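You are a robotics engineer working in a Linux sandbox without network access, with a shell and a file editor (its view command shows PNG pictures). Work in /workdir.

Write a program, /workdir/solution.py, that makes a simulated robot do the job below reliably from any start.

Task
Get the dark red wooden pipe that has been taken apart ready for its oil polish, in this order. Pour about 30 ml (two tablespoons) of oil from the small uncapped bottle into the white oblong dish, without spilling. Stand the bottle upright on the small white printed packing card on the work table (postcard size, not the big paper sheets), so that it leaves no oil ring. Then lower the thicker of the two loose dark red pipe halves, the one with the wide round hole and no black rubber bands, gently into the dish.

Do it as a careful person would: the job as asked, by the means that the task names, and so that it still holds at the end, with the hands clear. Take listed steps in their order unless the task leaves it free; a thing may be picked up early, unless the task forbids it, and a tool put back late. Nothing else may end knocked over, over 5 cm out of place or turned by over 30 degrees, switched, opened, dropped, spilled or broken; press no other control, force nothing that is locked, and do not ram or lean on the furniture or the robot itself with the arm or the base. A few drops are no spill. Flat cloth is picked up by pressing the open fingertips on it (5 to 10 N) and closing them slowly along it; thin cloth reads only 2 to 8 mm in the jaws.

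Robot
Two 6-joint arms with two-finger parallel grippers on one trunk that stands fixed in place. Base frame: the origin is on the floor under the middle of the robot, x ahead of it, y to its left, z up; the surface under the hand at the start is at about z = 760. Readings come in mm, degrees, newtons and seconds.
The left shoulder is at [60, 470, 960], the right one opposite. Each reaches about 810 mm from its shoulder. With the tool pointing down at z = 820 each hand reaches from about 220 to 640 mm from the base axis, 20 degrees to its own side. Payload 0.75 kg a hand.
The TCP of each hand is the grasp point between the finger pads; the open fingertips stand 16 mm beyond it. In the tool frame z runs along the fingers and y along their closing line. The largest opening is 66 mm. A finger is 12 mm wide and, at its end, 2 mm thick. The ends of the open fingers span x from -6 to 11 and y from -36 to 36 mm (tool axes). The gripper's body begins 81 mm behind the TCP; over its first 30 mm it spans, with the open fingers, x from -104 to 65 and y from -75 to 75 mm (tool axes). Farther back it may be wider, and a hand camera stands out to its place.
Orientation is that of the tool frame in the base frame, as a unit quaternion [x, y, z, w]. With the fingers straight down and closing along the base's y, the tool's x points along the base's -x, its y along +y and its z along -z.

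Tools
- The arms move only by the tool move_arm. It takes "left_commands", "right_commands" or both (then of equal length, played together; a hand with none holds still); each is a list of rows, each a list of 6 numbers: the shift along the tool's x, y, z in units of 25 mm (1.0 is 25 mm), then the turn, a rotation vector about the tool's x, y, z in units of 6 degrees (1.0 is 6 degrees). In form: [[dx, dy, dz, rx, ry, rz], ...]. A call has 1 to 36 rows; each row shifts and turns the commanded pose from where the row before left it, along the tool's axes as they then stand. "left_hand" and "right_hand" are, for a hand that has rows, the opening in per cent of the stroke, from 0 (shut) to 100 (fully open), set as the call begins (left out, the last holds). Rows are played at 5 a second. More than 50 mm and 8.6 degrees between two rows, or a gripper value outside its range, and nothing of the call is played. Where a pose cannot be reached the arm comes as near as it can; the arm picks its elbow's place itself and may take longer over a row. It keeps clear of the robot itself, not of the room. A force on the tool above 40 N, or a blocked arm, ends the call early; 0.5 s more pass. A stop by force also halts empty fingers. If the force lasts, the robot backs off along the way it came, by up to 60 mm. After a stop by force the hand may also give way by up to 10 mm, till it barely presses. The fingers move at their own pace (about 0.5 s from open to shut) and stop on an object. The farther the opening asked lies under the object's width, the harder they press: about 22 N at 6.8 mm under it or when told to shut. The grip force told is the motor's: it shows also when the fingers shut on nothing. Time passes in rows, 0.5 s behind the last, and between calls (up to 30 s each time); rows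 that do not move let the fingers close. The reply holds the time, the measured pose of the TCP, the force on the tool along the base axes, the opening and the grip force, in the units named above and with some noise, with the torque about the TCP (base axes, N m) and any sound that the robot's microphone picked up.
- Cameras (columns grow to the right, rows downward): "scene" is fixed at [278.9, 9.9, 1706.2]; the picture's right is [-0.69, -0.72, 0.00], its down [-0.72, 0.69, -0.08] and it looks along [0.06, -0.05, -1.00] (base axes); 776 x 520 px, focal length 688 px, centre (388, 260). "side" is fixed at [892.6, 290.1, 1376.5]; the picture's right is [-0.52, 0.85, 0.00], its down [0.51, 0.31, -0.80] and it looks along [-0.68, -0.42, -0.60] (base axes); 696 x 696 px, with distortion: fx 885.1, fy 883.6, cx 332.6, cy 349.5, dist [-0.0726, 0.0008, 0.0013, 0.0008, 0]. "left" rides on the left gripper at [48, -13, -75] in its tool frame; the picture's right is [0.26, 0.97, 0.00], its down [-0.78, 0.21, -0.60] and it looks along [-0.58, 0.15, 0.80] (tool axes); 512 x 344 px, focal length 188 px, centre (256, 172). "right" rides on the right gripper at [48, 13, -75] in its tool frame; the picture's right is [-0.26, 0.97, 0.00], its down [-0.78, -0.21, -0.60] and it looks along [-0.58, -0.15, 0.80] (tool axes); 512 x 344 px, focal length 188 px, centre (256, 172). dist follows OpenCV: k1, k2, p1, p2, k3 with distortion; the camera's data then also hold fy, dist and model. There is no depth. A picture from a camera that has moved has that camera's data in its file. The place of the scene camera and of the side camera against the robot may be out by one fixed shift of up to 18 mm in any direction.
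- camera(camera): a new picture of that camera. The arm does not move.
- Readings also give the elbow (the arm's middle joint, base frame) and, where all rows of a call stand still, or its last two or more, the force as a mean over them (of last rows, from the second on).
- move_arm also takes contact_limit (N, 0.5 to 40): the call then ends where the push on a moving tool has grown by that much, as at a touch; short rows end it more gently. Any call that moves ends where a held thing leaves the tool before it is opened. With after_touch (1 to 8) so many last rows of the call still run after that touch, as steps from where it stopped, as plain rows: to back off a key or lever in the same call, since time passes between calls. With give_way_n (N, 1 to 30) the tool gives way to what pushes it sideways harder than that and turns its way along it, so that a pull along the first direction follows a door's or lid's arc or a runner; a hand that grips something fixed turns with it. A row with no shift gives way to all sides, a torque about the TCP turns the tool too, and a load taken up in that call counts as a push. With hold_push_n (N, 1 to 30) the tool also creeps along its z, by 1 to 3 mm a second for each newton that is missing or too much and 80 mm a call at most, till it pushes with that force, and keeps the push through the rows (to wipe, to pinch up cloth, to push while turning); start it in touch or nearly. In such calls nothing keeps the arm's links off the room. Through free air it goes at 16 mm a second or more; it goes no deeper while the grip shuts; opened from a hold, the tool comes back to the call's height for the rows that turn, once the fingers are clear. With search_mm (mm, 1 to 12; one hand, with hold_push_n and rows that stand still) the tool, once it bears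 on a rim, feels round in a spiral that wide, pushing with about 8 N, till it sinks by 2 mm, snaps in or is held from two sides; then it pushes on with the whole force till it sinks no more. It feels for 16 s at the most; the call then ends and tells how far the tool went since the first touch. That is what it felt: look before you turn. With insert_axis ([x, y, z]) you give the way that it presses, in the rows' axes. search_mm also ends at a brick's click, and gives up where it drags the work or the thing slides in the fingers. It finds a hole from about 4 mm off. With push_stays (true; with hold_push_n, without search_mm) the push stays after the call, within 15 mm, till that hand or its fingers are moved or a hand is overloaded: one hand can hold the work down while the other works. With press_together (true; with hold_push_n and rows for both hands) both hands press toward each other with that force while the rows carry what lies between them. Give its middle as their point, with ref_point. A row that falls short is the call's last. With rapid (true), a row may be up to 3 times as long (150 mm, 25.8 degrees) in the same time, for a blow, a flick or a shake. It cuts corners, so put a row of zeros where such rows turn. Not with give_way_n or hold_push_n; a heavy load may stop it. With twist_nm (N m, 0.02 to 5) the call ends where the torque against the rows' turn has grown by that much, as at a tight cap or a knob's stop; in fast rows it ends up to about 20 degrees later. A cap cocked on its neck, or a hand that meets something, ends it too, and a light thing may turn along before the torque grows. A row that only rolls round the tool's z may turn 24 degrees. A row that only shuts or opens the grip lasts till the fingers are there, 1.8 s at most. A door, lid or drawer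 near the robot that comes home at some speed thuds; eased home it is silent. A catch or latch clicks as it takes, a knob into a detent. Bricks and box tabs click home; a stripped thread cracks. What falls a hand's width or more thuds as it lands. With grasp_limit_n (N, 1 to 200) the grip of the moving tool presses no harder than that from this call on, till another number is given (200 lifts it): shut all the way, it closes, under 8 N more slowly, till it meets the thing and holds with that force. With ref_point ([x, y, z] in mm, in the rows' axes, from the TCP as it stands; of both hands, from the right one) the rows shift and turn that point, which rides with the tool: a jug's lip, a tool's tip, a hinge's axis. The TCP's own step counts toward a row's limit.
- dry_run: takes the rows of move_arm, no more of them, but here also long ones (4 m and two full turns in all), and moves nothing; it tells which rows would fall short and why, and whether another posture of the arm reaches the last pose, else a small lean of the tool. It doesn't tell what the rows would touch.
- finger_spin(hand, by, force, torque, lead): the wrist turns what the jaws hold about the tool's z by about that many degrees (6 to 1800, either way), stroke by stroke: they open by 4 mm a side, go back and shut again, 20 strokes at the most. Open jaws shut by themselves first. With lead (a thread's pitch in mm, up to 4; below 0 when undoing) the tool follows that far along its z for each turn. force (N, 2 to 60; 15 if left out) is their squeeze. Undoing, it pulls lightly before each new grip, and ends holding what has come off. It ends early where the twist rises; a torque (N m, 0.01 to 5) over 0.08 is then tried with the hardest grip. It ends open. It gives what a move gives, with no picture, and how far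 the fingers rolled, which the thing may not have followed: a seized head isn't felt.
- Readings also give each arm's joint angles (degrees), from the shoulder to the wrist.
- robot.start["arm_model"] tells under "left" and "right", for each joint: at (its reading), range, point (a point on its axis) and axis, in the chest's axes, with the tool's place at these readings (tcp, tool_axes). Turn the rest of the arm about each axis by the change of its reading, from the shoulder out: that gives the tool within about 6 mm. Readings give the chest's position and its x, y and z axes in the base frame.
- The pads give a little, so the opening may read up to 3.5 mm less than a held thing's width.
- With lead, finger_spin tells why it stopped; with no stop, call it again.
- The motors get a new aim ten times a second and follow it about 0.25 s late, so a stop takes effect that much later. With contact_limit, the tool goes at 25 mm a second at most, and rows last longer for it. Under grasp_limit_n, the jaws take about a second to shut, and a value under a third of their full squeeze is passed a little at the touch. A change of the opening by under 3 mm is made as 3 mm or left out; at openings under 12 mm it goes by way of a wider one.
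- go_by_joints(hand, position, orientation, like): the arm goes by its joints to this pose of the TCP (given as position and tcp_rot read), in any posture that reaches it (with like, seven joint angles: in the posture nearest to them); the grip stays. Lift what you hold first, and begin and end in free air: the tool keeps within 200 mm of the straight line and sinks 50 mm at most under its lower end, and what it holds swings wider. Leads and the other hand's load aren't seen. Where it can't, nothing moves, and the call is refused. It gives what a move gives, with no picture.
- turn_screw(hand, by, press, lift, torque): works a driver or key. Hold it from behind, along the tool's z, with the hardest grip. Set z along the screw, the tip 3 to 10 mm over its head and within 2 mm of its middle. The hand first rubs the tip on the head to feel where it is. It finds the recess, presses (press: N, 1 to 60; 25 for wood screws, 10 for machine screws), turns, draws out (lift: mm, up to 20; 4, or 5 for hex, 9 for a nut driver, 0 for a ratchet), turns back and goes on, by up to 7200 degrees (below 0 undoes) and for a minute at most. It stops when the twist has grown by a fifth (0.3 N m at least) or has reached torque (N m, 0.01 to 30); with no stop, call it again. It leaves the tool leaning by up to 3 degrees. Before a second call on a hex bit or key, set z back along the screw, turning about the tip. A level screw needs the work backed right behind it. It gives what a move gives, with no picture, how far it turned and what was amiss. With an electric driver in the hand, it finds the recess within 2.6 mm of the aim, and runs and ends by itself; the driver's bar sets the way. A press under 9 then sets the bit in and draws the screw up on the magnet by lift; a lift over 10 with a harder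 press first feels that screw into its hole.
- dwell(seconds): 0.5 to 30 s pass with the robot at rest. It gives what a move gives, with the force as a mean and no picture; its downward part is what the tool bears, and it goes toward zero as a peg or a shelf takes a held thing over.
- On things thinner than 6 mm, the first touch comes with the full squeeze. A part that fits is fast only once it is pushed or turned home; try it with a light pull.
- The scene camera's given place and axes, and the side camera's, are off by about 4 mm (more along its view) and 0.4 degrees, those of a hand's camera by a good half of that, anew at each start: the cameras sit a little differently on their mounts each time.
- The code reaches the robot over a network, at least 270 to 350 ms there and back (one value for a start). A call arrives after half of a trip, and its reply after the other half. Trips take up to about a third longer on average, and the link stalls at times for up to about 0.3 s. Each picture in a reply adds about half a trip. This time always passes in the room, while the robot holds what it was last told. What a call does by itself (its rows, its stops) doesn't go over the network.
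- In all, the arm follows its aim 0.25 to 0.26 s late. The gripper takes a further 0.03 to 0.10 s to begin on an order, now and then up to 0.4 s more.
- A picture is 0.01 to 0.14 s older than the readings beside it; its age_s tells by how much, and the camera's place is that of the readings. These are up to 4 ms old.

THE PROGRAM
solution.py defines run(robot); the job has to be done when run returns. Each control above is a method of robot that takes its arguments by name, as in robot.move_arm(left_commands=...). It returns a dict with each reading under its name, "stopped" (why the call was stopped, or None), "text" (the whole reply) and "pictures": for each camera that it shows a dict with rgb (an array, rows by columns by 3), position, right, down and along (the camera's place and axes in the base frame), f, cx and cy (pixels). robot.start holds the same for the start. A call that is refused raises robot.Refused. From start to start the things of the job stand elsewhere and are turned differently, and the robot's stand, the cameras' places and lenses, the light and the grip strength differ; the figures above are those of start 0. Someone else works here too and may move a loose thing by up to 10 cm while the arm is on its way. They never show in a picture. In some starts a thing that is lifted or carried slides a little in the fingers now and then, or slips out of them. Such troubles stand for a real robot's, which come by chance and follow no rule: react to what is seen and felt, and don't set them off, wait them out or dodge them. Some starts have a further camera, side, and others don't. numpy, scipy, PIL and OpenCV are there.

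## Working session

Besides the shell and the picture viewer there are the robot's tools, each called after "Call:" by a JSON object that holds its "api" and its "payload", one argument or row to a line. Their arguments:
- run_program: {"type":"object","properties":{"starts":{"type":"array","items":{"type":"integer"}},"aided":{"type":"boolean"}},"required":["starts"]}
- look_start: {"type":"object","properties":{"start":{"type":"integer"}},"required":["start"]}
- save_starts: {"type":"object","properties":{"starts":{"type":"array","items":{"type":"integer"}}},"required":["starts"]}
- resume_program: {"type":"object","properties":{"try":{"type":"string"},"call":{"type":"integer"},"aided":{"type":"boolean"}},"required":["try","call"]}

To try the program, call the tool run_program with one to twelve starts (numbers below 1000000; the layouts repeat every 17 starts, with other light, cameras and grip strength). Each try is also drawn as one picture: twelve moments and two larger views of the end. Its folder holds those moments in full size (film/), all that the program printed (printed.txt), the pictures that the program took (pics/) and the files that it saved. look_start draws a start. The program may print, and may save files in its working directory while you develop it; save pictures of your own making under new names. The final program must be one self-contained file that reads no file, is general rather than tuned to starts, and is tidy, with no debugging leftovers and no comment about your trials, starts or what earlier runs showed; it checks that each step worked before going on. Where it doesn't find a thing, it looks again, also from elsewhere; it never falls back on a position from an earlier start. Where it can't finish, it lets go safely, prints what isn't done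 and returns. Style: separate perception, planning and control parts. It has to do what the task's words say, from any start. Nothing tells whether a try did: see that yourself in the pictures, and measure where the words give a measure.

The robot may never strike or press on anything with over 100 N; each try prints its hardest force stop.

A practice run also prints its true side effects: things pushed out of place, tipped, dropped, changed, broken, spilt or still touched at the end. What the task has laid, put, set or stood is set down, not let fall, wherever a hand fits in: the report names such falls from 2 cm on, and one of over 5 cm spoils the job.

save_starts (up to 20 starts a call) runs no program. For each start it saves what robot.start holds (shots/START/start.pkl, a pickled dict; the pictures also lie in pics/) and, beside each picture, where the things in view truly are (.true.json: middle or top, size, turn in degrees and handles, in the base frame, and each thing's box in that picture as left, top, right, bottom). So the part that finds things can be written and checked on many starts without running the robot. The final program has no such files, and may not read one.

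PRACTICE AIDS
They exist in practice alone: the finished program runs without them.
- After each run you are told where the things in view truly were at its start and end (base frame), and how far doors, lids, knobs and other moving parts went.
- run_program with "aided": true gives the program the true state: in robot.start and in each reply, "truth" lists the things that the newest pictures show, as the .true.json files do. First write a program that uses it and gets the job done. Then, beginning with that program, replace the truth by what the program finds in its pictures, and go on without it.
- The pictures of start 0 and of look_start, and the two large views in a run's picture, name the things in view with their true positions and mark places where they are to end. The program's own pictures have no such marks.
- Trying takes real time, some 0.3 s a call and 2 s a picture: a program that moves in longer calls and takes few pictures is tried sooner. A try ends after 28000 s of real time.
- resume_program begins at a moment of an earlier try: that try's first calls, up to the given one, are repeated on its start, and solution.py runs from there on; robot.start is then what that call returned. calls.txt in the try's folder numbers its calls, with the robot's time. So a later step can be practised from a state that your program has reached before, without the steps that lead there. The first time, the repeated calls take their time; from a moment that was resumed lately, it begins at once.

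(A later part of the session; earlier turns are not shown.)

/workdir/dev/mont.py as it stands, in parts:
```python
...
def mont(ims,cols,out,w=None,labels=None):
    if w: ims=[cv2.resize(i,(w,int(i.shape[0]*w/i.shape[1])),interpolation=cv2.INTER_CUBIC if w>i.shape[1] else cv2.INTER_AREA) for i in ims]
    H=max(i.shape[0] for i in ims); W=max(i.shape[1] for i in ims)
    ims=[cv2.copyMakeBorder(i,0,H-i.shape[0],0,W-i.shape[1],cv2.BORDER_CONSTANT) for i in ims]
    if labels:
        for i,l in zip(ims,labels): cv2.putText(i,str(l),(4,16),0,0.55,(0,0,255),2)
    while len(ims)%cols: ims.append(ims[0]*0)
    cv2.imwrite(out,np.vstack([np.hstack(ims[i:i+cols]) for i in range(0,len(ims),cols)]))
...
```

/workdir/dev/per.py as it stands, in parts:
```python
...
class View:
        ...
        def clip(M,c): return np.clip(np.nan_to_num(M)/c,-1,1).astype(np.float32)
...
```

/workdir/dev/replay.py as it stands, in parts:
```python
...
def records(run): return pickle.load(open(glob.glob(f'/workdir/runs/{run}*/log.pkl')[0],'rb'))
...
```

```bash
cd /workdir; cat src/d_control.py
```

```text
# ======================================================================================
# Control
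# ======================================================================================

WIDTHS = {"bottle": (39.0, 50.0), "bowl": (20.0, 38.0)}      # what the jaws may read on each thing
BRISK, CAREFUL, SLOW = 32.0, 14.0, 4.0     # mm a row
STOPPING_TIME = 2.5                        # seconds from a picture of the puddle to the end of the stream
ATTEMPTS = 5


class Arms:
    """Plays paths as rows, and makes up for the joints' errors, sag and friction."""

    def __init__(self, robot, world):
        self.robot, self.world, self.chains = robot, world, world.chains
        self.command, self.aim, self.lead = {}, {}, {}
        for hand in HANDS:
            self._restart(hand)

    def _restart(self, hand):
        self.command[hand] = self.aim[hand] = self.chains[hand].read(self.world.reading)
        self.lead[hand] = np.zeros(6)

    @staticmethod
    def _friction(q, way):
        """How far each joint rests behind its command, after moving this way; most when the shoulder lifts."""
        forward = np.array([0, 0.6, 0.4, 0, 0, 0]) * DEG
        back = np.array([0, 0.9 * DEG + 0.019 * q[1], 0.3 * DEG, 0, 0, 0])
        return np.where(way > 0, forward, -back)

    def _rows(self, hand, commands, pace):
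        chain, rows, q = self.chains[hand], [], self.command[hand]
        for goal in commands:
            span = chain.pose(q).to(chain.pose(goal))
            turning = max(np.linalg.norm(span[3:]), np.abs(goal - q).max()) / DEG
            count = int(max(np.linalg.norm(span[:3]), 5 * turning) / pace) + 1
            poses = [chain.pose(between) for between in np.linspace(q, goal, count + 1)]
            for before, after in zip(poses, poses[1:]):
                step = before.inverse() @ after
                rows.append([*map(float, step.p / 25), *map(float, rotvec(step.R) / (6 * DEG))])
            q = goal
        return rows

    def _call(self, hand, rows, **options):
        reply = self.world.reading = self.robot.move_arm(**{hand + "_commands": rows}, **options)
        if reply["stopped"] or "out of reach" in reply["text"]:
            self._restart(hand)
        load = self.world.load(hand)
        if load and not self.holds(hand, load):
            self.world.forget(load)
            raise Setback(f"the {load} slipped out of the fingers")
        if reply["stopped"]:
            raise Setback(f"the {hand} arm was stopped: {reply['stopped']}")

    def _play(self, hand, aims, pace):
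        commands = []
        for aim in aims:
            way = aim - self.aim[hand]
            self.lead[hand] = np.where(np.abs(way) > 0.2 * DEG, self._friction(aim, way), self.lead[hand])
            commands.append(aim + self.lead[hand])
            self.aim[hand] = aim
        rows = self._rows(hand, commands, pace) + [[0.0] * 6]
        self.world.stir(hand, 0.2 if len(rows) > 6 else 0.7)
        self.command[hand] = commands[-1]
        for first in range(0, len(rows), 36):
            self._call(hand, rows[first:first + 36])

    def follow(self, hand, way, pace):
        """Goes through these true joint angles."""
        self._play(hand, [q - self.world.joint_errors(hand) for q in way], pace)

    def nudge(self, hand, tool, pace=CAREFUL):
        """Moves the command on by what the tool lacks of this nearby pose."""
        step = self.chains[hand].step(self.world.joints(hand), self.world.tool(hand).to(tool), 30.0)
        self._play(hand, [self.aim[hand] + step], pace)

    def settle(self, hand, tool, within):
        for _ in range(5):
            error = self.world.tool(hand).to(tool)
            if np.linalg.norm(error[:3]) < within and np.linalg.norm(error[3:]) < within * DEG:
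                return
            self.nudge(hand, tool)

    def grip(self, hand, opening):
        self._call(hand, [[0.0] * 6] * 5, **{hand + "_hand": 100 * opening / FULL_OPENING})

    def holds(self, hand, name):
        return WIDTHS[name][0] < self.world.opening(hand) < WIDTHS[name][1]

    def wait(self, seconds):
        self.world.reading = self.robot.dwell(seconds=float(seconds))


class Job:
    """The steps of the job, each with its checks."""

    def __init__(self, robot):
        self.robot = robot
        self.world = World(robot.start, {hand: Chain(robot.start, hand) for hand in HANDS})
        self.planner = Planner(self.world)
        self.arms = Arms(robot, self.world)
        self.pictures = {camera: Picture(camera, robot.start["pictures"][camera]) for camera in HANDS + ("scene",)}
        self.floor = None
        self.dish_yaw = None
        self.taken_from = {}
        self.source = None         # where the oil lands, in the dish's frame
        self.oil = 0.0
        self.pouring_tilt = FIRST_TILT
        self.undone = ["pour the oil", "stand the bottle on the card", "lower the pipe bowl into the dish"]

    # ---- moving

    def pace(self, hand):
        return CAREFUL if self.world.load(hand) else BRISK

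    def go(self, hand, tool):
        self.arms.follow(hand, self.planner.route(hand, self.planner.reach(hand, tool)), self.pace(hand))

    def glide(self, hand, tool, pace=CAREFUL):
        """Moves the tool along a straight line."""
        now = self.world.tool(hand)
        span = now.to(tool)
        shares = np.linspace(0, 1, int(np.linalg.norm(span[:3]) / 35) + 2)[1:]
        self.arms.follow(hand, [self.planner.reach(hand, Pose(now.p + s * span[:3], turn(s * span[3:]) @ now.R))
                                for s in shares], pace)

    def back_off(self, hand):
        """Draws an empty hand straight back from whatever is between its fingers."""
        tool = self.world.tool(hand)
        for distance in (STANDOFF, STANDOFF / 2):
            if tool.p[2] < self.world.table + 140 and self.world.chains[hand].solve(backed_off(tool, distance)) is not None:
                return self.glide(hand, backed_off(tool, distance))

    def rest(self, hand):
        goal = self.planner.rest(hand)
        if np.linalg.norm(self.world.tool(hand).p - goal.p) > 50:
            if not self.world.load(hand):
                self.back_off(hand)
            self.go(hand, goal)

    # ---- looking

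    def picture(self, camera):
        self.pictures[camera] = Picture(camera, self.robot.camera(camera=camera)["pictures"][camera])
        return self.pictures[camera]

    def look(self, camera):
        """Takes a picture, follows the load in it, and gives the verdicts on the things that stand about."""
        picture, load = self.picture(camera), camera in HANDS and self.world.load(camera)
        if load:
            self.world.follow(picture, load)
        return self.world.observe(picture, list(self.world.floors))

    def still_there(self, name, cameras):
        """Whether a camera confirms the thing's place."""
        return any(self.look(camera)[name] for camera in cameras)

    def viewpoints(self):
        """Pictures to search: from above, then with the arms out of the way, then from the free hands."""
        yield self.picture("scene")
        for hand in sorted(HANDS, key=lambda hand: bool(self.world.load(hand))):
            if np.linalg.norm(self.world.tool(hand).p - self.planner.rest(hand).p) > 50:
                self.rest(hand)
                yield self.picture("scene")
        for hand in HANDS:
            if not self.world.load(hand):
                for tool in self.planner.search_views(hand):
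                    self.go(hand, tool)
                    yield self.picture(hand)
                self.rest(hand)

    def locate(self, name):
        """Finds a thing whose place is unknown or has changed."""
        self.world.forget(name)
        if not any(self.world.discover(picture, name, self.dish_yaw) for picture in self.viewpoints()):
            raise Failure(f"the {name} is nowhere to be seen standing on the table")
        if name == "dish":
            self.dish_yaw = bearing(self.world.pose(name).R[:, 0])

    def refresh(self):
        """Checks all things from above, and finds those that are missing or were moved."""
        picture = self.picture("scene")
        verdicts = self.world.observe(picture, list(self.world.floors))
        for name in SHAPES:
            if name not in self.world.held and verdicts.get(name, False) is False:
                self.locate(name)

    def survey(self):
        """Finds the things, and learns each arm's errors from views of them."""
        for hand in HANDS:
            self.rest(hand)
        self.refresh()
        for hand in HANDS:
            near = min(HULLS, key=lambda name: np.linalg.norm(self.world.pose(name).p - self.world.chains[hand].shoulder))
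            target, good = np.mean([self.world.pose(name).p for name in ("dish", "card", near, near)], 0), 0
            for tool in self.planner.views(hand, target):
                self.go(hand, tool)
                good += sum(map(bool, self.look(hand).values())) >= 2
                if good == 2:
                    break
            self.rest(hand)
            if not good:
                raise Setback(f"the {hand} hand's camera does not show the things where they should be")
        self.refresh()
        self.floor = DishFloor(self.world, self.pictures["scene"])
        self.floor.note_dry(self.pictures["scene"])

    # ---- taking and setting down

    def pick(self, name, grip):
        world, hand = self.world, grip.hand
        self.rest(HANDS[1 - HANDS.index(hand)])
        if abs(world.opening(hand) - FULL_OPENING) > 3:
            self.arms.grip(hand, FULL_OPENING)
        self.go(hand, backed_off(world.pose(name) @ grip.tool, STANDOFF))
        for distance in (STANDOFF / 2, 12, None):
            if not self.still_there(name, (hand, "scene")):
                world.forget(name)
                raise Setback(f"the {name} is no longer where it was")
            if distance:
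                self.glide(hand, backed_off(world.pose(name) @ grip.tool, distance))
            if distance == STANDOFF / 2 and grip.opening < FULL_OPENING:
                self.arms.grip(hand, grip.opening)
        self.arms.settle(hand, world.pose(name) @ grip.tool, 2.0)
        self.taken_from[name] = world.pose(name)
        self.arms.grip(hand, 0)
        if not self.arms.holds(hand, name):
            self.arms.grip(hand, grip.opening)
            world.forget(name)
            raise Setback(f"the fingers did not close on the {name}")
        world.take(name, hand)
        self.look(hand)
        lifted = world.tool(hand).shifted(CARRY_HEIGHT * UP)
        self.glide(hand, lifted)
        self.arms.settle(hand, lifted, 6.0)
        self.look(hand)

    def set_down(self, name, place):
        """Lowers the held thing in short steps till it bears on what is under it, and lets go."""
        world, hand = self.world, self.world.held[name][0]
        self.arms.nudge(hand, self.planner.holding(name, place, 18))
        self.look(hand)
        stalls = 0
        while True:
            height = world.pose(name).p[2] - place.p[2]
            if stalls >= (2 if height < 5 else 5):
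                break
            if height < -15:
                raise Setback(f"the {name} finds nothing to stand on")
            self.arms.nudge(hand, self.planner.holding(name, place, height - np.clip(height - 7, 2.5, 8)), SLOW)
            stalls = stalls + 1 if height - (world.pose(name).p[2] - place.p[2]) < 0.8 else 0
        if height > 12:
            self.glide(hand, self.planner.holding(name, place, CARRY_HEIGHT))
            raise Setback(f"something is in the way of the {name}")
        world.release(name, place.p[2] - world.table)
        self.arms.grip(hand, FULL_OPENING if name == "bottle" else BOWL_OPENING)
        self.rest(hand)

    # ---- the steps

    def take_bottle(self):
        if "bottle" not in self.world.held:
            self.refresh()
            self.pick("bottle", self.planner.bottle_grip())
        return self.world.held["bottle"][0]

    def gauge(self, cameras):
        """The least and the most oil that the dish may hold; a Setback if the dish is gone."""
        verdicts = [self.world.observe(self.picture(camera), ["dish"], learn=False)["dish"] for camera in cameras]
        if False in verdicts and True not in verdicts:
            self.world.forget("dish")
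            raise Setback("the dish is no longer where it was")
        return self.floor.oil([self.pictures[camera] for camera in cameras], self.source)

    def dose(self, hand, pour, cameras):
        """Tilts the bottle step by step for a thin stream, till the puddle is about to be large enough."""
        tilt, flow, time = self.pouring_tilt, 0.0, self.world.reading["t"]
        at_start = self.oil
        while True:
            self.arms.nudge(hand, self.planner.pouring(pour, tilt))
            period, time = self.world.reading["t"] - time, self.world.reading["t"]
            least, most = self.gauge(cameras)
            likely = self.oil + (1.3 * flow + 2.0) * period * (self.oil > 0.5)
            oil = max(self.oil, np.clip(likely, least, most))
            flow, self.oil = (oil - self.oil) / period, oil
            lacking = OIL_WANTED - oil - STOPPING_TIME * flow
            if lacking < 0.5 + flow * period:
                if lacking > 0.7 * flow and flow > 0.2:
                    self.arms.wait(np.clip(lacking / flow - 0.4, 0.5, period))
                break
            if oil < at_start + 0.7:
                self.pouring_tilt = tilt
                tilt += (3.0 if at_start < 0.5 else 1.5) * DEG
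            else:
                tilt += np.clip(0.7 + 0.8 * (min(1.4, lacking / 7) - flow), 0, 1.5) * DEG
            if tilt > LAST_TILT:
                break
        self.pouring_tilt = tilt - 3 * DEG

    def pour_oil(self):
        world, planner, hand = self.world, self.planner, self.take_bottle()
        watcher = HANDS[1 - HANDS.index(hand)]
        pour = planner.pour(self.floor, self.pictures["scene"], self.source if self.oil else None)
        self.source, cameras = pour.spot, ["scene"]
        view = planner.watch(watcher, self.floor, pour, self.pictures["scene"], self.pictures[watcher])
        if view is not None:
            self.go(watcher, view)
            cameras.append(watcher)
            self.look(watcher)
            if not self.oil:
                self.floor.note_dry(self.pictures[watcher])
        aside = planner.holding("bottle", planner.bottle_place(), CARRY_HEIGHT)
        for _ in range(ATTEMPTS):
            self.go(hand, planner.pouring(pour, CARRY_TILT))
            try:
                self.look(hand)
                self.gauge(cameras)
                self.arms.follow(hand, [planner.reach(hand, planner.pouring(pour, tilt))
                                        for tilt in np.linspace(CARRY_TILT, min(self.pouring_tilt, 75 * DEG), 4)[1:]], CAREFUL)
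                self.arms.settle(hand, planner.pouring(pour, min(self.pouring_tilt, 75 * DEG)), 4.0)
                self.dose(hand, pour, cameras)
            finally:
                if "bottle" in world.held:
                    self.arms.follow(hand, [planner.reach(hand, planner.pouring(pour._replace(height=pour.height + 10), tilt))
                                            for tilt in (FIRST_TILT, CARRY_TILT)], 2 * CAREFUL)
                    self.arms.wait(2)
                    self.go(hand, aside)
            self.oil = np.mean(self.gauge(cameras))
            if self.oil > OIL_WANTED - 3:
                self.rest(watcher)
                print(f"The dish holds about {self.oil:.0f} ml of oil.")
                return
        raise Failure(f"the bottle gave only about {self.oil:.0f} ml")

    def stand_bottle(self):
        world, hand = self.world, self.take_bottle()
        self.look(hand)
        self.go(hand, self.planner.holding("bottle", self.planner.bottle_place(), CARRY_HEIGHT))
        if not self.still_there("card", (hand, "scene")):
            world.forget("card")
            raise Setback("the card is no longer where it was")
        self.set_down("bottle", self.planner.bottle_place())
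        self.refresh()
        if (np.abs(world.pose("card").inverse().apply(world.pose("bottle").p)[:2]) > np.subtract(CARD_HALF, BOTTLE_RADIUS)).any():
            raise Setback("the bottle does not stand wholly on the card")

    def lower_bowl(self):
        world = self.world
        if "bowl" not in world.held:
            self.refresh()
            self.pick("bowl", self.planner.bowl_grip(self.floor))
        hand = world.held["bowl"][0]
        choice = self.planner.bowl_place(Grip(hand, world.in_hand("bowl").inverse(), BOWL_OPENING), self.floor)
        if choice is None:
            raise Failure("there is no room for the pipe bowl in the dish")
        self.go(hand, self.planner.holding("bowl", world.pose("dish") @ choice[1], CARRY_HEIGHT))
        if not self.still_there("dish", (hand, "scene")):
            world.forget("dish")
            raise Setback("the dish is no longer where it was")
        self.set_down("bowl", world.pose("dish") @ choice[1])
        self.refresh()
        if (np.abs(world.pose("dish").inverse().apply(world.pose("bowl").p)[:2]) > DISH_FLOOR_HALF).any():
            raise Setback("the pipe bowl is not in the dish")

    def attempt(self, step):
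        for remaining in reversed(range(ATTEMPTS)):
            try:
                return step()
            except Setback as setback:
                if not remaining:
                    raise
                print(f"Trying again, as {setback}.")
                self.recover()

    def recover(self):
        """Clears the empty hands away and brings the picture of the table up to date."""
        for hand in HANDS:
            if not self.world.load(hand):
                if self.world.opening(hand) < BOWL_OPENING - 5:
                    self.arms.grip(hand, BOWL_OPENING)
                self.rest(hand)
        self.refresh()

    def do(self):
        self.attempt(self.survey)
        for step in (self.pour_oil, self.stand_bottle, self.lower_bowl):
            self.attempt(step)
            self.undone.pop(0)

    def leave_safely(self):
        """Puts back what a hand still holds, and clears the hands away."""
        for name, (hand, _) in list(self.world.held.items()):
            self.go(hand, self.planner.holding(name, self.taken_from[name], CARRY_HEIGHT))
            self.set_down(name, self.taken_from[name])
        for hand in HANDS:
            self.rest(hand)


def run(robot):
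    job = Job(robot)
    try:
        job.do()
        print("The job is done.")
    except (Failure, robot.Refused) as failure:
        print(f"Stopped, as {failure}. Not done: {'; '.join(job.undone)}.")
        try:
            job.leave_safely()
        except (Failure, robot.Refused) as trouble:
            print(f"The hands could not be cleared away, as {trouble}.")
```

```bash
cd /workdir; cat dev/tail.py; echo ------; cat dev/replay.py; echo ------; cat dev/ed.py; echo -----; cat dev/lib.py; ls runs dev
```

```text
# ---- dev recorder
import pickle as _pk, time as _tm, traceback as _tb, sys as _sys
_run=run
class _Rec:
    def __init__(s,robot): s.r=robot; s.start=robot.start; s.Refused=robot.Refused; s.log=[]
    def __getattr__(s,n):
        def f(**k):
            r=getattr(s.r,n)(**k); s.log.append((n,k,dict(r))); return r
        return f
def instrument(out):
    np.set_printoptions(precision=1,suppress=True,linewidth=200)
    def wrap(cls,name,fmt):
        old=getattr(cls,name)
        def new(s,*a,**k):
            t0=_tm.process_time(); r=old(s,*a,**k); txt=fmt(s,r,*a,**k)
            if txt: print(f'{name}: {txt}'+(f' [{_tm.process_time()-t0:.1f}s]' if _tm.process_time()-t0>1.5 else ''),file=out,flush=True)
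            return r
        setattr(cls,name,new)
    def err(w,h,T):
        e=w.tool(h).to(T); return f"{h[0]} t={w.reading['t']} p={w.tool(h).p-[0,0,760]} lack={e[:3]} {np.linalg.norm(e[3:])/DEG:.1f}d q={np.degrees(w.joints(h)).round()} F={w.reading[h+'_contact_force']} w={w.opening(h)}"
    wrap(Arms,'follow',lambda s,r,h,way,p:f'{len(way)} '+err(s.world,h,s.chains[h].pose(way[-1])))
    wrap(Arms,'nudge',lambda s,r,h,T,*a:err(s.world,h,T)+(f" tilt={np.degrees(np.arccos(s.world.pose('bottle').R[2,2])):.1f}" if s.world.load(h)=='bottle' else ''))
    wrap(Arms,'grip',lambda s,r,h,o:f"{h} {o} w={s.world.opening(h)} g={s.world.reading[h+'_grip_force']}")
    def obs(s,r,p,names,**k):
        if all(n in s.held for n in names): return ''
        return f"#{getattr(p,'n','')} {p.camera} "+' '.join(n+{True:'+',False:'X',None:'.'}[v]+(str(s.pose(n).p[:2]) if v else '') for n,v in r.items())+(f' off={np.degrees(s.joint_errors(p.camera))}' if p.camera in HANDS else '')+f' z={s.table:.1f}'
    wrap(World,'observe',obs)
    wrap(World,'follow',lambda s,r,p,n:f"#{getattr(p,'n','')} {n} {r} slide={s.x[s.slot[n+' in hand']][:3]} {np.degrees(s.x[s.slot[n+' in hand']][3:])}")
    wrap(World,'discover',lambda s,r,p,n,*a:f'{n} {p.camera} {r}')
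    wrap(DishFloor,'oil',lambda s,r,*a:f'{r} dry={ {k:round(float(v),2) for k,v in s.dry.items()} }')
    wrap(Planner,'pour',lambda s,r,*a:f'{r.spot} side {r.side} pitch {r.pitch/DEG:.0f} h {r.height}')
    wrap(Planner,'watch',lambda s,r,*a:f'{r and r.p}')
    wrap(Planner,'bottle_grip',lambda s,r:f'{r.hand} pitch {np.degrees(np.arcsin(-r.tool.R[2,2])):.0f} gap {s.approach_gap("bottle",r):.0f}')
    wrap(Planner,'bowl_grip',lambda s,r,f:f'{r.hand} z {r.tool.R[:,2]*10} gap {s.approach_gap("bowl",r):.0f}')
    old=Job.picture
    def picture(s,c):
        p=old(s,c); p.n=len(s.robot.log); return p
    Job.picture=picture
def run(robot):
    r=_Rec(robot); out=open('dbg.txt','w'); instrument(out)
    try: _run(r)
    except Exception: _tb.print_exc(file=out); print(_tb.format_exc()[-600:])
    finally:
        _pk.dump((dict(robot.start),r.log),open('log.pkl','wb')); out.close()
------
"""replay a recorded run; draws the fit of the pictures whose call numbers are given"""
from lib import *
import lib
exec(open('/workdir/dev/tail.py').read().split('def run(robot)')[0])
class End(BaseException): pass
class Fake:
    class Refused(Exception): pass
    def __init__(s,run,stop=1e9):
        s.start,s.rec=pickle.load(open(glob.glob(f'/workdir/runs/{run}*/log.pkl')[0],'rb')); s.log=[]; s.stop=stop
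    def __getattr__(s,n):
        def f(**k):
            if len(s.log)>=min(s.stop,len(s.rec)): raise End()
            m,kk,r=s.rec[len(s.log)]
            if m!=n or k.get('camera')!=kk.get('camera'): print('DIVERGED at',len(s.log)+1,n,k.get('camera'),'vs',m,kk.get('camera')); raise End()
            s.log.append(0); return r
        return f
def overlay(w,pic,rgb,z=2,names=None):
    im=cv2.resize(np.ascontiguousarray(rgb[:,:,::-1]),None,fx=z,fy=z,interpolation=cv2.INTER_CUBIC); eye=w.eye(pic)
    for n in names or SHAPES:
        if not w.knows(n): continue
        pose=w.pose(n); hid=pic.shadow(eye,w.screens(pic.camera,n))
        for e in SHAPES[n](pose.inverse().apply(eye.p)):
            e=e._replace(points=pose.apply(e.points),along=e.along@pose.R.T,outward=e.outward@pose.R.T); px=pic.project(eye,e.points)
            nr,sc,s,pl=pic.edge_peaks(eye,e,3); ok=((s>.25)&(np.abs(pl)<1.3*np.maximum(1,.7*sc)[:,None])).any(1)
            for u,g,h in zip(px,ok,pic.sample(hid,px)):
                if h==h: cv2.circle(im,tuple(np.rint((u+.5)*z*8-4).astype(int)),9,(255,120,0) if h>.5 else (0,200,0) if g else (0,0,255),-1,cv2.LINE_AA,3)
    return im
def records(run): return pickle.load(open(glob.glob(f'/workdir/runs/{run}*/log.pkl')[0],'rb'))
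if __name__=='__main__':
    want=list(map(int,sys.argv[2:])); f=Fake(sys.argv[1],max(want)); ims={}
    instrument(open('/tmp/replay.txt','w')); old=World.observe
    def observe(s,p,names,**k):
        r=old(s,p,names,**k)
        if getattr(p,'n',0) in want: ims[p.n]=overlay(s,p,f.rec[p.n-1][2]['pictures'][p.camera]['rgb'])
        return r
    World.observe=observe
    try: Job(f).do()
    except End: pass
    mont(list(ims.values()),2,'/workdir/viz/a.png',900,list(ims))
------
A,B,C,D=['/workdir/src/'+f for f in ('a_base.py','b_perception.py','c_planning.py','d_control.py')]
def sub(path,old,new):
    s=open(path).read(); assert s.count(old)==1,(path,old,s.count(old)); open(path,'w').write(s.replace(old,new))
def between(path,a,b,new):
    s=open(path).read(); assert s.count(a)==1,(a,s.count(a)); i=s.index(a); j=s.index(b,i+1) if b else len(s); open(path,'w').write(s[:i]+new+s[j:])
-----
import sys,pickle,time,json,glob,os
sys.path.insert(0,'/workdir/dev')
exec(compile(''.join(open(f).read() for f in sorted(glob.glob('/workdir/src/[a-d]_*.py'))),'/workdir/dev/_all.py','exec'))
open('/workdir/dev/_all.py','w').write(''.join(open(f).read() for f in sorted(glob.glob('/workdir/src/[a-d]_*.py'))))
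from mont import mont
np.set_printoptions(precision=1,suppress=True,linewidth=170)
NAMES={'dish':'oblong dish','card':'packing card','bowl':'padauk pipe bowl','bottle':'bottle of mineral oil'}
def shot(s):
    d=pickle.load(open(f'/workdir/shots/{s}/start.pkl','rb')); T={}
    for c in d['pictures']:
        for t in json.load(open(f'/workdir/shots/{s}/pics/000_{c}.true.json'))['things']: T.setdefault(t['name'],t)
    return d,{n:T.get(k) for n,k in NAMES.items()}
dev:
__pycache__
_all.py
calib.py
crop.py
ed.py
geo.py
h.py
held.pkl
kin.py
lib.py
mont.py
per.py
poses.pkl
replay.py
t1.py
t10.py
t11.py
t12.py
t13.py
t14.py
t2.py
t3.py
t4.py
t5.py
t6.py
t7.py
t8.py
t9.py
tail.py

runs:
002_start0
003_start0
004_start0
004_start15
004_start5
005_start0
006_start0
007_start0
008_start2
009_start1
009_start3
009_start7
010_start2
010_start7
```

```bash
cd /workdir/dev; grep -n "^follow: #\|^grip" ../runs/010_start2/dbg.txt | cut -c1-160 | head -30; cat > t15.py <<'E'
from replay import *
run=sys.argv[1]; want=list(map(int,sys.argv[2:]))
st,rec=records(run)
ims=[]
for n in want:
    m,k,r=rec[n-1]; ims.append(cv2.resize(np.ascontiguousarray(r['pictures'][k['camera']]['rgb'][:,:,::-1]),None,fx=2,fy=2,interpolation=cv2.INTER_CUBIC))
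mont(ims,2,'/workdir/viz/a.png',900,want)
E
python3 t15.py 010_start2 30 35 81 120
```

```text
31:grip: right 0 w=43.9 g=23.9
32:follow: #28 bottle True slide=[-0.2  0.6 -0.1] [ 0.1 -0.4 -0.9]
35:follow: #30 bottle True slide=[-14.4   1.5   4.1] [ 0.4  3.3 -1. ]
42:follow: #35 bottle True slide=[-14.3   1.1   4.4] [ 0.3  3.8 -0.9]
102:follow: #81 bottle True slide=[-14.3   1.1   4.5] [ 0.3  4.  -0.8]
124:follow: #101 bottle True slide=[-14.2   1.    4.5] [ 0.3  3.8 -0.8]
146:follow: #120 bottle True slide=[-14.2   1.1   4.4] [ 0.3  3.9 -0.8]
```

View /workdir/viz/a.png

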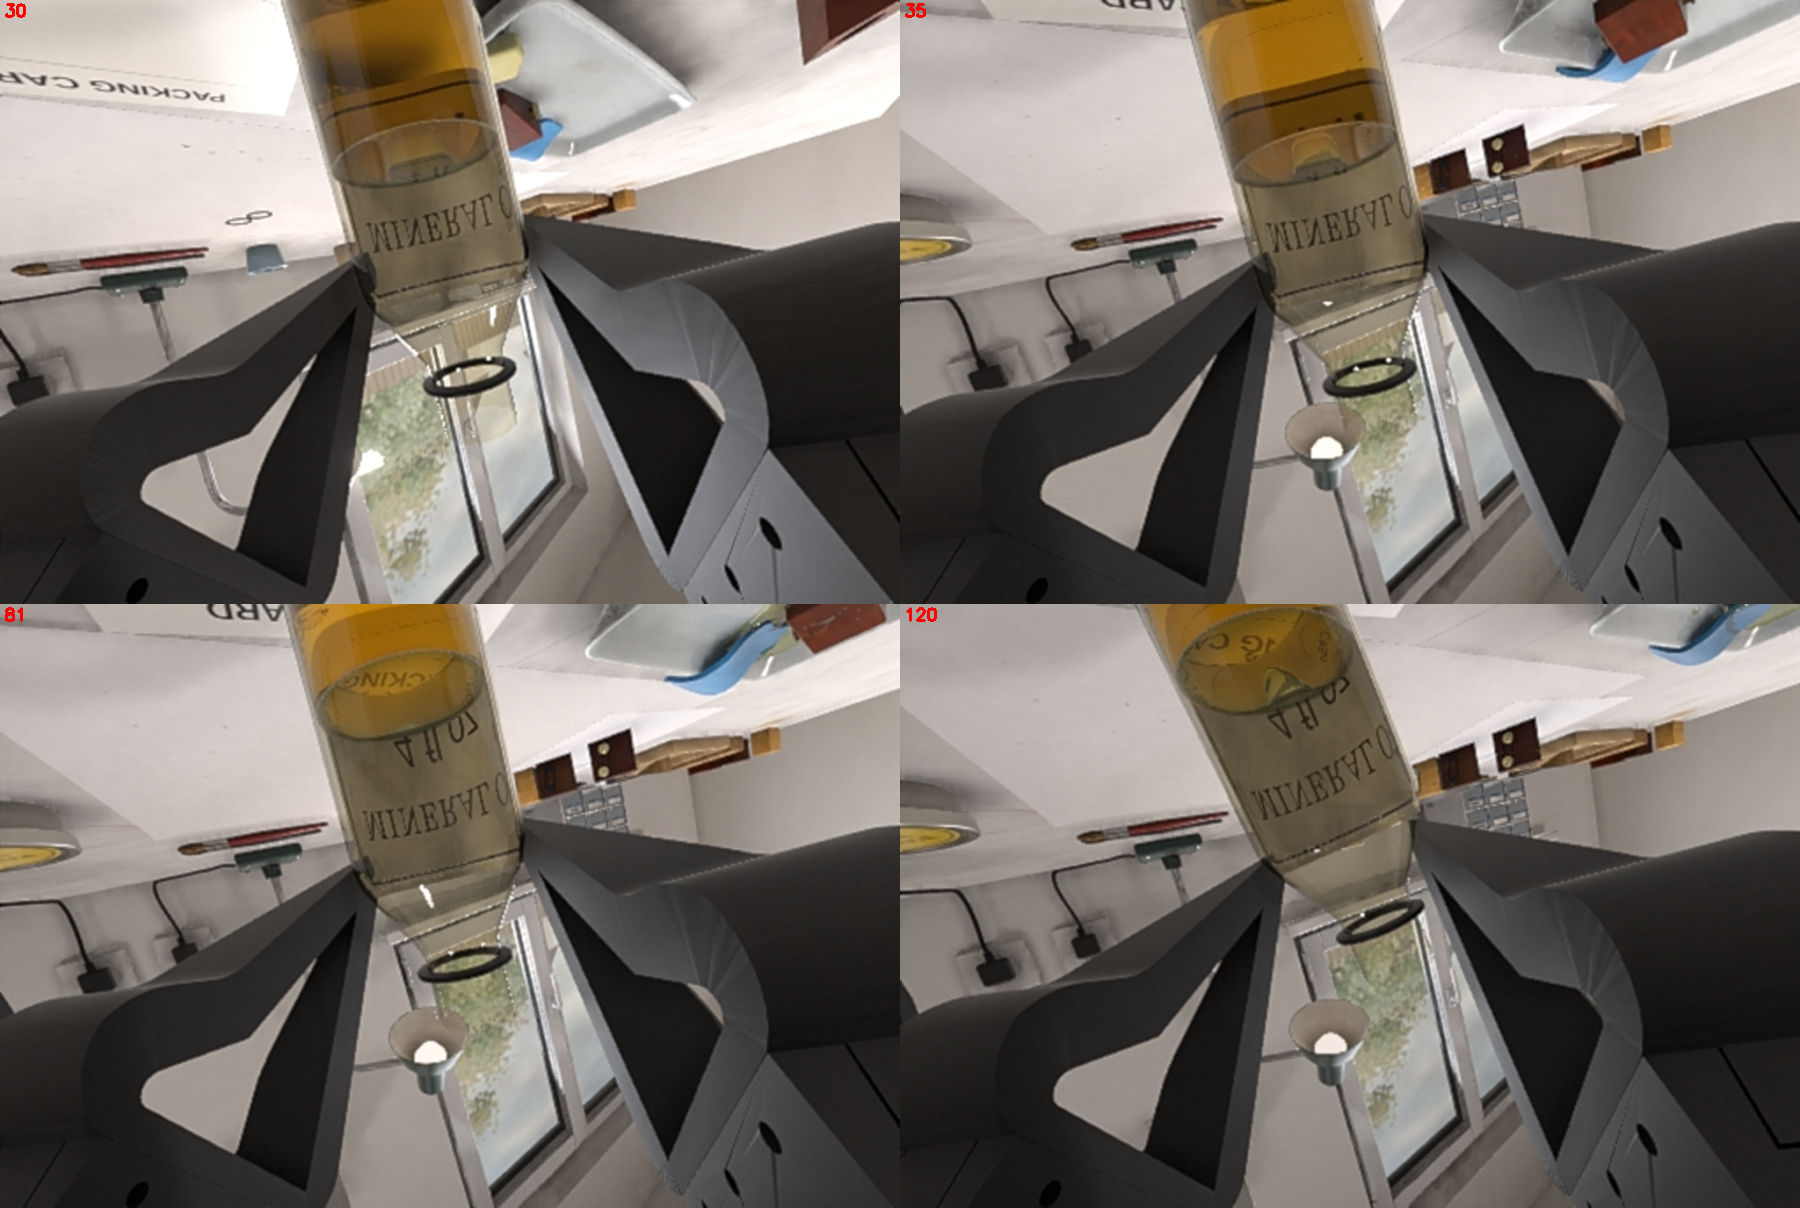

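```bash
cd /workdir; cat > dev/dose.py <<'E'
import sys,re,glob
for run in sys.argv[1:]:
    d=glob.glob(f'/workdir/runs/{run}*')[0]; print(d)
    t=tilt=None; out=[]
    for l in open(d+'/dbg.txt'):
        m=re.match(r'nudge: . t=([\d.]+).*tilt=([\d.]+)',l)
        if m: t,tilt=float(m[1]),float(m[2])
        if l.startswith('follow:') and 't=' in l: t=float(re.search(r't=([\d.]+)',l)[1]); tilt=0
        m=re.match(r'oil: \[\s*([\d.]+)\s+([\d.]+)',l)
        if m: out.append(f'{t:.0f}s {tilt:.1f}d {float(m[1]):.1f}'+(f'-{float(m[2]):.0f}' if float(m[2])-float(m[1])>1.5 else ''))
    print(' | '.join(out))
E
python3 dev/dose.py 008_start2 009_start7 009_start1 009_start3 010_start7; cat dev/t11.py
```

```text
/workdir/runs/008_start2
71s 0.0d 0.0 | 78s 67.9d 0.0 | 81s 71.2d 0.0 | 84s 73.9d 0.0 | 87s 76.9d 0.0 | 91s 80.0d 0.0 | 94s 83.3d 0.0 | 97s 85.5d 0.0 | 100s 88.5d 2.3 | 103s 90.1d 9.9 | 106s 90.4d 16.1 | 109s 90.5d 19.8 | 112s 91.2d 21.3 | 115s 92.5d 24.0 | 118s 92.8d 27.1 | 133s 0.0d 33.9
/workdir/runs/009_start7
74s 0.0d 0.0 | 83s 67.9d 0.0 | 86s 71.2d 0.0 | 89s 74.0d 0.0 | 92s 76.8d 0.0 | 95s 80.2d 0.0 | 98s 82.6d 1.4 | 102s 84.8d 7.1 | 105s 84.9d 10.8 | 108s 85.8d 14.6 | 110s 86.3d 16.7 | 113s 87.3d 19.1 | 116s 88.4d 22.0 | 119s 89.1d 25.6 | 133s 0.0d 28.3
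/workdir/runs/009_start1
113s 0.0d 0.0 | 123s 67.8d 0.0 | 126s 71.2d 0.0 | 129s 74.1d 0.0 | 132s 76.8d 0.0 | 135s 80.2d 0.0 | 138s 83.0d 0.0 | 141s 85.5d 1.2 | 144s 87.8d 6.5 | 147s 87.9d 10.5 | 150s 88.3d 12.4 | 153s 89.5d 14.5 | 156s 91.0d 18.1 | 159s 91.5d 23.8 | 172s 0.0d 22.9 | 179s 0.0d 18.3 | 190s 88.7d 11.8 | 193s 90.4d 13.2 | 196s 91.7d 13.0 | 200s 93.4d 32.5 | 213s 0.0d 28.2
/workdir/runs/009_start3
75s 0.0d 0.0 | 84s 68.0d 0.1 | 88s 71.2d 0.1 | 90s 73.8d 0.1 | 93s 77.2d 0.0 | 96s 79.9d 0.0 | 99s 83.0d 0.0 | 102s 85.9d 2.2 | 105s 87.1d 7.2 | 107s 87.9d 10.6 | 110s 88.6d 14.3 | 113s 89.4d 17.1 | 116s 90.2d 20.5 | 118s 90.5d 23.8 | 134s 0.0d 23.5 | 141s 0.0d 13.9 | 152s 87.6d 13.3 | 154s 89.6d 13.1 | 157s 90.6d 31.9 | 170s 0.0d 27.2
/workdir/runs/010_start7
75s 0.0d 0.0 | 97s 76.1d 0.0 | 100s 77.3d 0.0 | 102s 78.9d 0.0 | 105s 80.6d 0.0 | 108s 82.0d 1.6 | 111s 83.3d 5.7 | 115s 0.0d 9.7 | 122s 0.0d 10.1 | 122s 0.0d 10.1 | 153s 81.8d 8.0 | 156s 84.8d 8.7 | 159s 84.7d 12.6 | 164s 0.0d 16.6 | 170s 0.0d 17.3 | 170s 0.0d 17.8 | 202s 82.7d 17.5 | 205s 85.9d 18.1 | 208s 86.4d 20.3 | 213s 0.0d 23.7 | 219s 0.0d 25.2 | 219s 0.0d 26.6 | 251s 84.5d 27.1 | 254s 87.0d 27.1 | 257s 87.4d 27.5 | 262s 0.0d 10.1 | 268s 0.0d 23.3 | 268s 0.0d 23.3 | 300s 85.4d 4.2 | 303s 88.4d 32.2 | 306s 88.3d 32.6 | 311s 0.0d 23.4 | 317s 0.0d 28.3 | 317s 0.0d 28.2 | 349s 86.8d 8.9 | 352s 89.3d 32.5 | 355s 89.5d 32.7 | 360s 0.0d 28.4 | 367s 0.0d 29.6 | 367s 0.0d 29.6 | 398s 87.6d 22.6 | 401s 90.7d 32.8 | 404s 91.1d 32.8 | 410s 0.0d 30.2 | 416s 0.0d 30.6 | 416s 0.0d 30.6 | 448s 89.3d 28.9 | 451s 91.6d 29.2 | 454s 91.7d 29.9 | 459s 0.0d 30.6 | 465s 0.0d 30.7 | 465s 0.0d 30.9
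"""unrolled front view of the held bottle in given pictures"""
from replay import *
want=list(map(int,sys.argv[2:])); f=Fake(sys.argv[1],max(want)); ims={}
instrument(open('/tmp/replay.txt','w')); old=World.follow
def follow(s,p,name):
    r=old(s,p,name)
    if getattr(p,'n',0) in want:
        rgb=f.rec[p.n-1][2]['pictures'][p.camera]['rgb']; z=4
        im=cv2.resize(np.ascontiguousarray(rgb[:,:,::-1]),None,fx=z,fy=z,interpolation=cv2.INTER_CUBIC); eye=s.eye(p); pose=s.pose('bottle'); e=pose.inverse().apply(eye.p); print(p.n,'eye',e,'tilt',np.degrees(np.arccos(pose.R[2,2])))
        for h in range(0,95,5):
            for a in (0,):
                pt=pose.apply([21*np.cos(bearing(e)+a),21*np.sin(bearing(e)+a),h]); u=(p.project(eye,pt)+.5)*z-.5
                cv2.line(im,(int(u[0]-8),int(u[1])),(int(u[0]+8),int(u[1])),(255,0,0),1); cv2.putText(im,str(h),(int(u[0]+10),int(u[1]+4)),0,.4,(255,0,0),1)
        ims[p.n]=im[:1000,650:1400]
    return r
World.follow=follow
try: Job(f).do()
except End: pass
mont(list(ims.values()),len(ims),'/workdir/viz/a.png',None,list(ims))
```

```bash
cd /workdir; cat > /tmp/v.py <<'E'
import numpy as np
def V(t,R=21.4,rn=8.5,zs=85,zn=102,H=123):
    z=np.arange(3.5,H); r=np.interp(z,[zs,zn],[R,rn])
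    t=np.radians(t)
    # height above lip: (z-H)cos t + (x+rn) sin t <0
    x=np.clip(((H-z)/np.tan(t)-rn)/r,-1,1)
    return (r*r*(np.pi/2+np.arcsin(x)+x*np.sqrt(1-x*x))).sum()/1000
for rn in (7,8.5,10):
    print(rn,[ (t,round(V(t,rn=rn),1)) for t in range(74,100,2)])
E
python3 /tmp/v.py; grep -h "^pour:\|^bottle_grip\|^watch" runs/009*/dbg.txt runs/010*/dbg.txt runs/008*/dbg.txt | cut -c1-100; cd dev; grep "^follow: #" ../runs/009_start1/dbg.txt ../runs/009_start3/dbg.txt | cut -c1-130
```

```text
7 [(74, np.float64(111.1)), (76, np.float64(105.0)), (78, np.float64(97.0)), (80, np.float64(87.8)), (82, np.float64(77.9)), (84, np.float64(67.7)), (86, np.float64(57.5)), (88, np.float64(47.3)), (90, np.float64(37.5)), (92, np.float64(28.2)), (94, np.float64(19.6)), (96, np.float64(12.2)), (98, np.float64(6.9))]
8.5 [(74, np.float64(107.9)), (76, np.float64(100.9)), (78, np.float64(92.2)), (80, np.float64(82.6)), (82, np.float64(72.5)), (84, np.float64(62.2)), (86, np.float64(51.9)), (88, np.float64(41.9)), (90, np.float64(32.2)), (92, np.float64(23.3)), (94, np.float64(15.2)), (96, np.float64(8.6)), (98, np.float64(4.5))]
10 [(74, np.float64(104.3)), (76, np.float64(96.4)), (78, np.float64(87.2)), (80, np.float64(77.2)), (82, np.float64(67.0)), (84, np.float64(56.6)), (86, np.float64(46.4)), (88, np.float64(36.5)), (90, np.float64(27.2)), (92, np.float64(18.6)), (94, np.float64(11.2)), (96, np.float64(5.6)), (98, np.float64(2.7))]
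bottle_grip: right pitch 30 gap 26
bottle_grip: right pitch 30 gap 30
pour: [9. 8. 4.] side -1 pitch 28 h 88 [2.0s]
watch: [290.  224.8 938.3]
bottle_grip: right pitch 30 gap 37
pour: [9. 6. 4.] side -1 pitch 28 h 88 [1.8s]
watch: [387.  158.7 862.4]
bottle_grip: right pitch 30 gap 22
pour: [13.  8.  4.] side 1 pitch 18 h 88 [1.8s]
watch: [298.6 233.9 924.1]
bottle_grip: right pitch 30 gap 30
pour: [11.  8.  4.] side 1 pitch 18 h 88 [1.9s]
watch: [245.7 286.5 923.9]
pour: [61.  4.  4.] side 1 pitch 18 h 106
watch: [250.2 275.4 923.9]
pour: [11.  8.  4.] side 1 pitch 18 h 133
watch: [234.4 332.3 926.8]
bottle_grip: right pitch 30 gap 22
pour: [13.  8.  4.] side 1 pitch 18 h 88 [1.9s]
watch: [299.2 234.1 924.3]
bottle_grip: right pitch 30 gap 30
pour: [11.  8.  4.] side 1 pitch 18 h 97
watch: [246.2 286.2 923.5]
../runs/009_start1/dbg.txt:follow: #28 bottle True slide=[ 0.5 -0.3 -0.1] [ 0.1  0.1 -0.4]
../runs/009_start1/dbg.txt:follow: #45 bottle True slide=[ 0.4 -1.  -0.2] [ 0.  -0.  -0.2]
../runs/009_start1/dbg.txt:follow: #47 bottle True slide=[ 0.6 -1.2 -0.2] [ 0.  -0.1 -0.3]
../runs/009_start1/dbg.txt:follow: #51 bottle True slide=[ 0.3 -1.  -0.3] [ 0.   0.2 -0.3]
../runs/009_start1/dbg.txt:follow: #101 bottle True slide=[ 0.3 -1.  -0.3] [ 0.   0.2 -0.4]
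../runs/009_start1/dbg.txt:follow: #124 bottle True slide=[ 1.1 -1.7 -6. ] [ 0.  -0.  -0.7]
../runs/009_start1/dbg.txt:follow: #126 bottle True slide=[ 0.9 -1.8 -5.9] [ 0.1 -0.1 -0.8]
../runs/009_start1/dbg.txt:follow: #129 bottle True slide=[ 0.8 -1.8 -5.8] [ 0.1 -0.1 -0.8]
../runs/009_start3/dbg.txt:follow: #28 bottle True slide=[ 0.3  0.2 -0.3] [ 0.  -0.  -0.2]
../runs/009_start3/dbg.txt:follow: #30 bottle True slide=[ 0.4  0.2 -0.4] [ 0.1 -0.1 -0.3]
../runs/009_start3/dbg.txt:follow: #34 bottle True slide=[ 0.3  0.2 -0.1] [ 0.   0.  -0.2]
../runs/009_start3/dbg.txt:follow: #85 bottle True slide=[0.3 1.6 1.3] [-0.1 -0.3  0.7]
../runs/009_start3/dbg.txt:follow: #106 bottle True slide=[0.6 1.4 1. ] [-0.1 -0.4  0.5]
../runs/009_start3/dbg.txt:follow: #108 bottle True slide=[0.6 1.3 1. ] [-0.1 -0.2  0.5]
../runs/009_start3/dbg.txt:follow: #111 bottle True slide=[0.4 1.3 1. ] [-0.1  0.   0.5]
```

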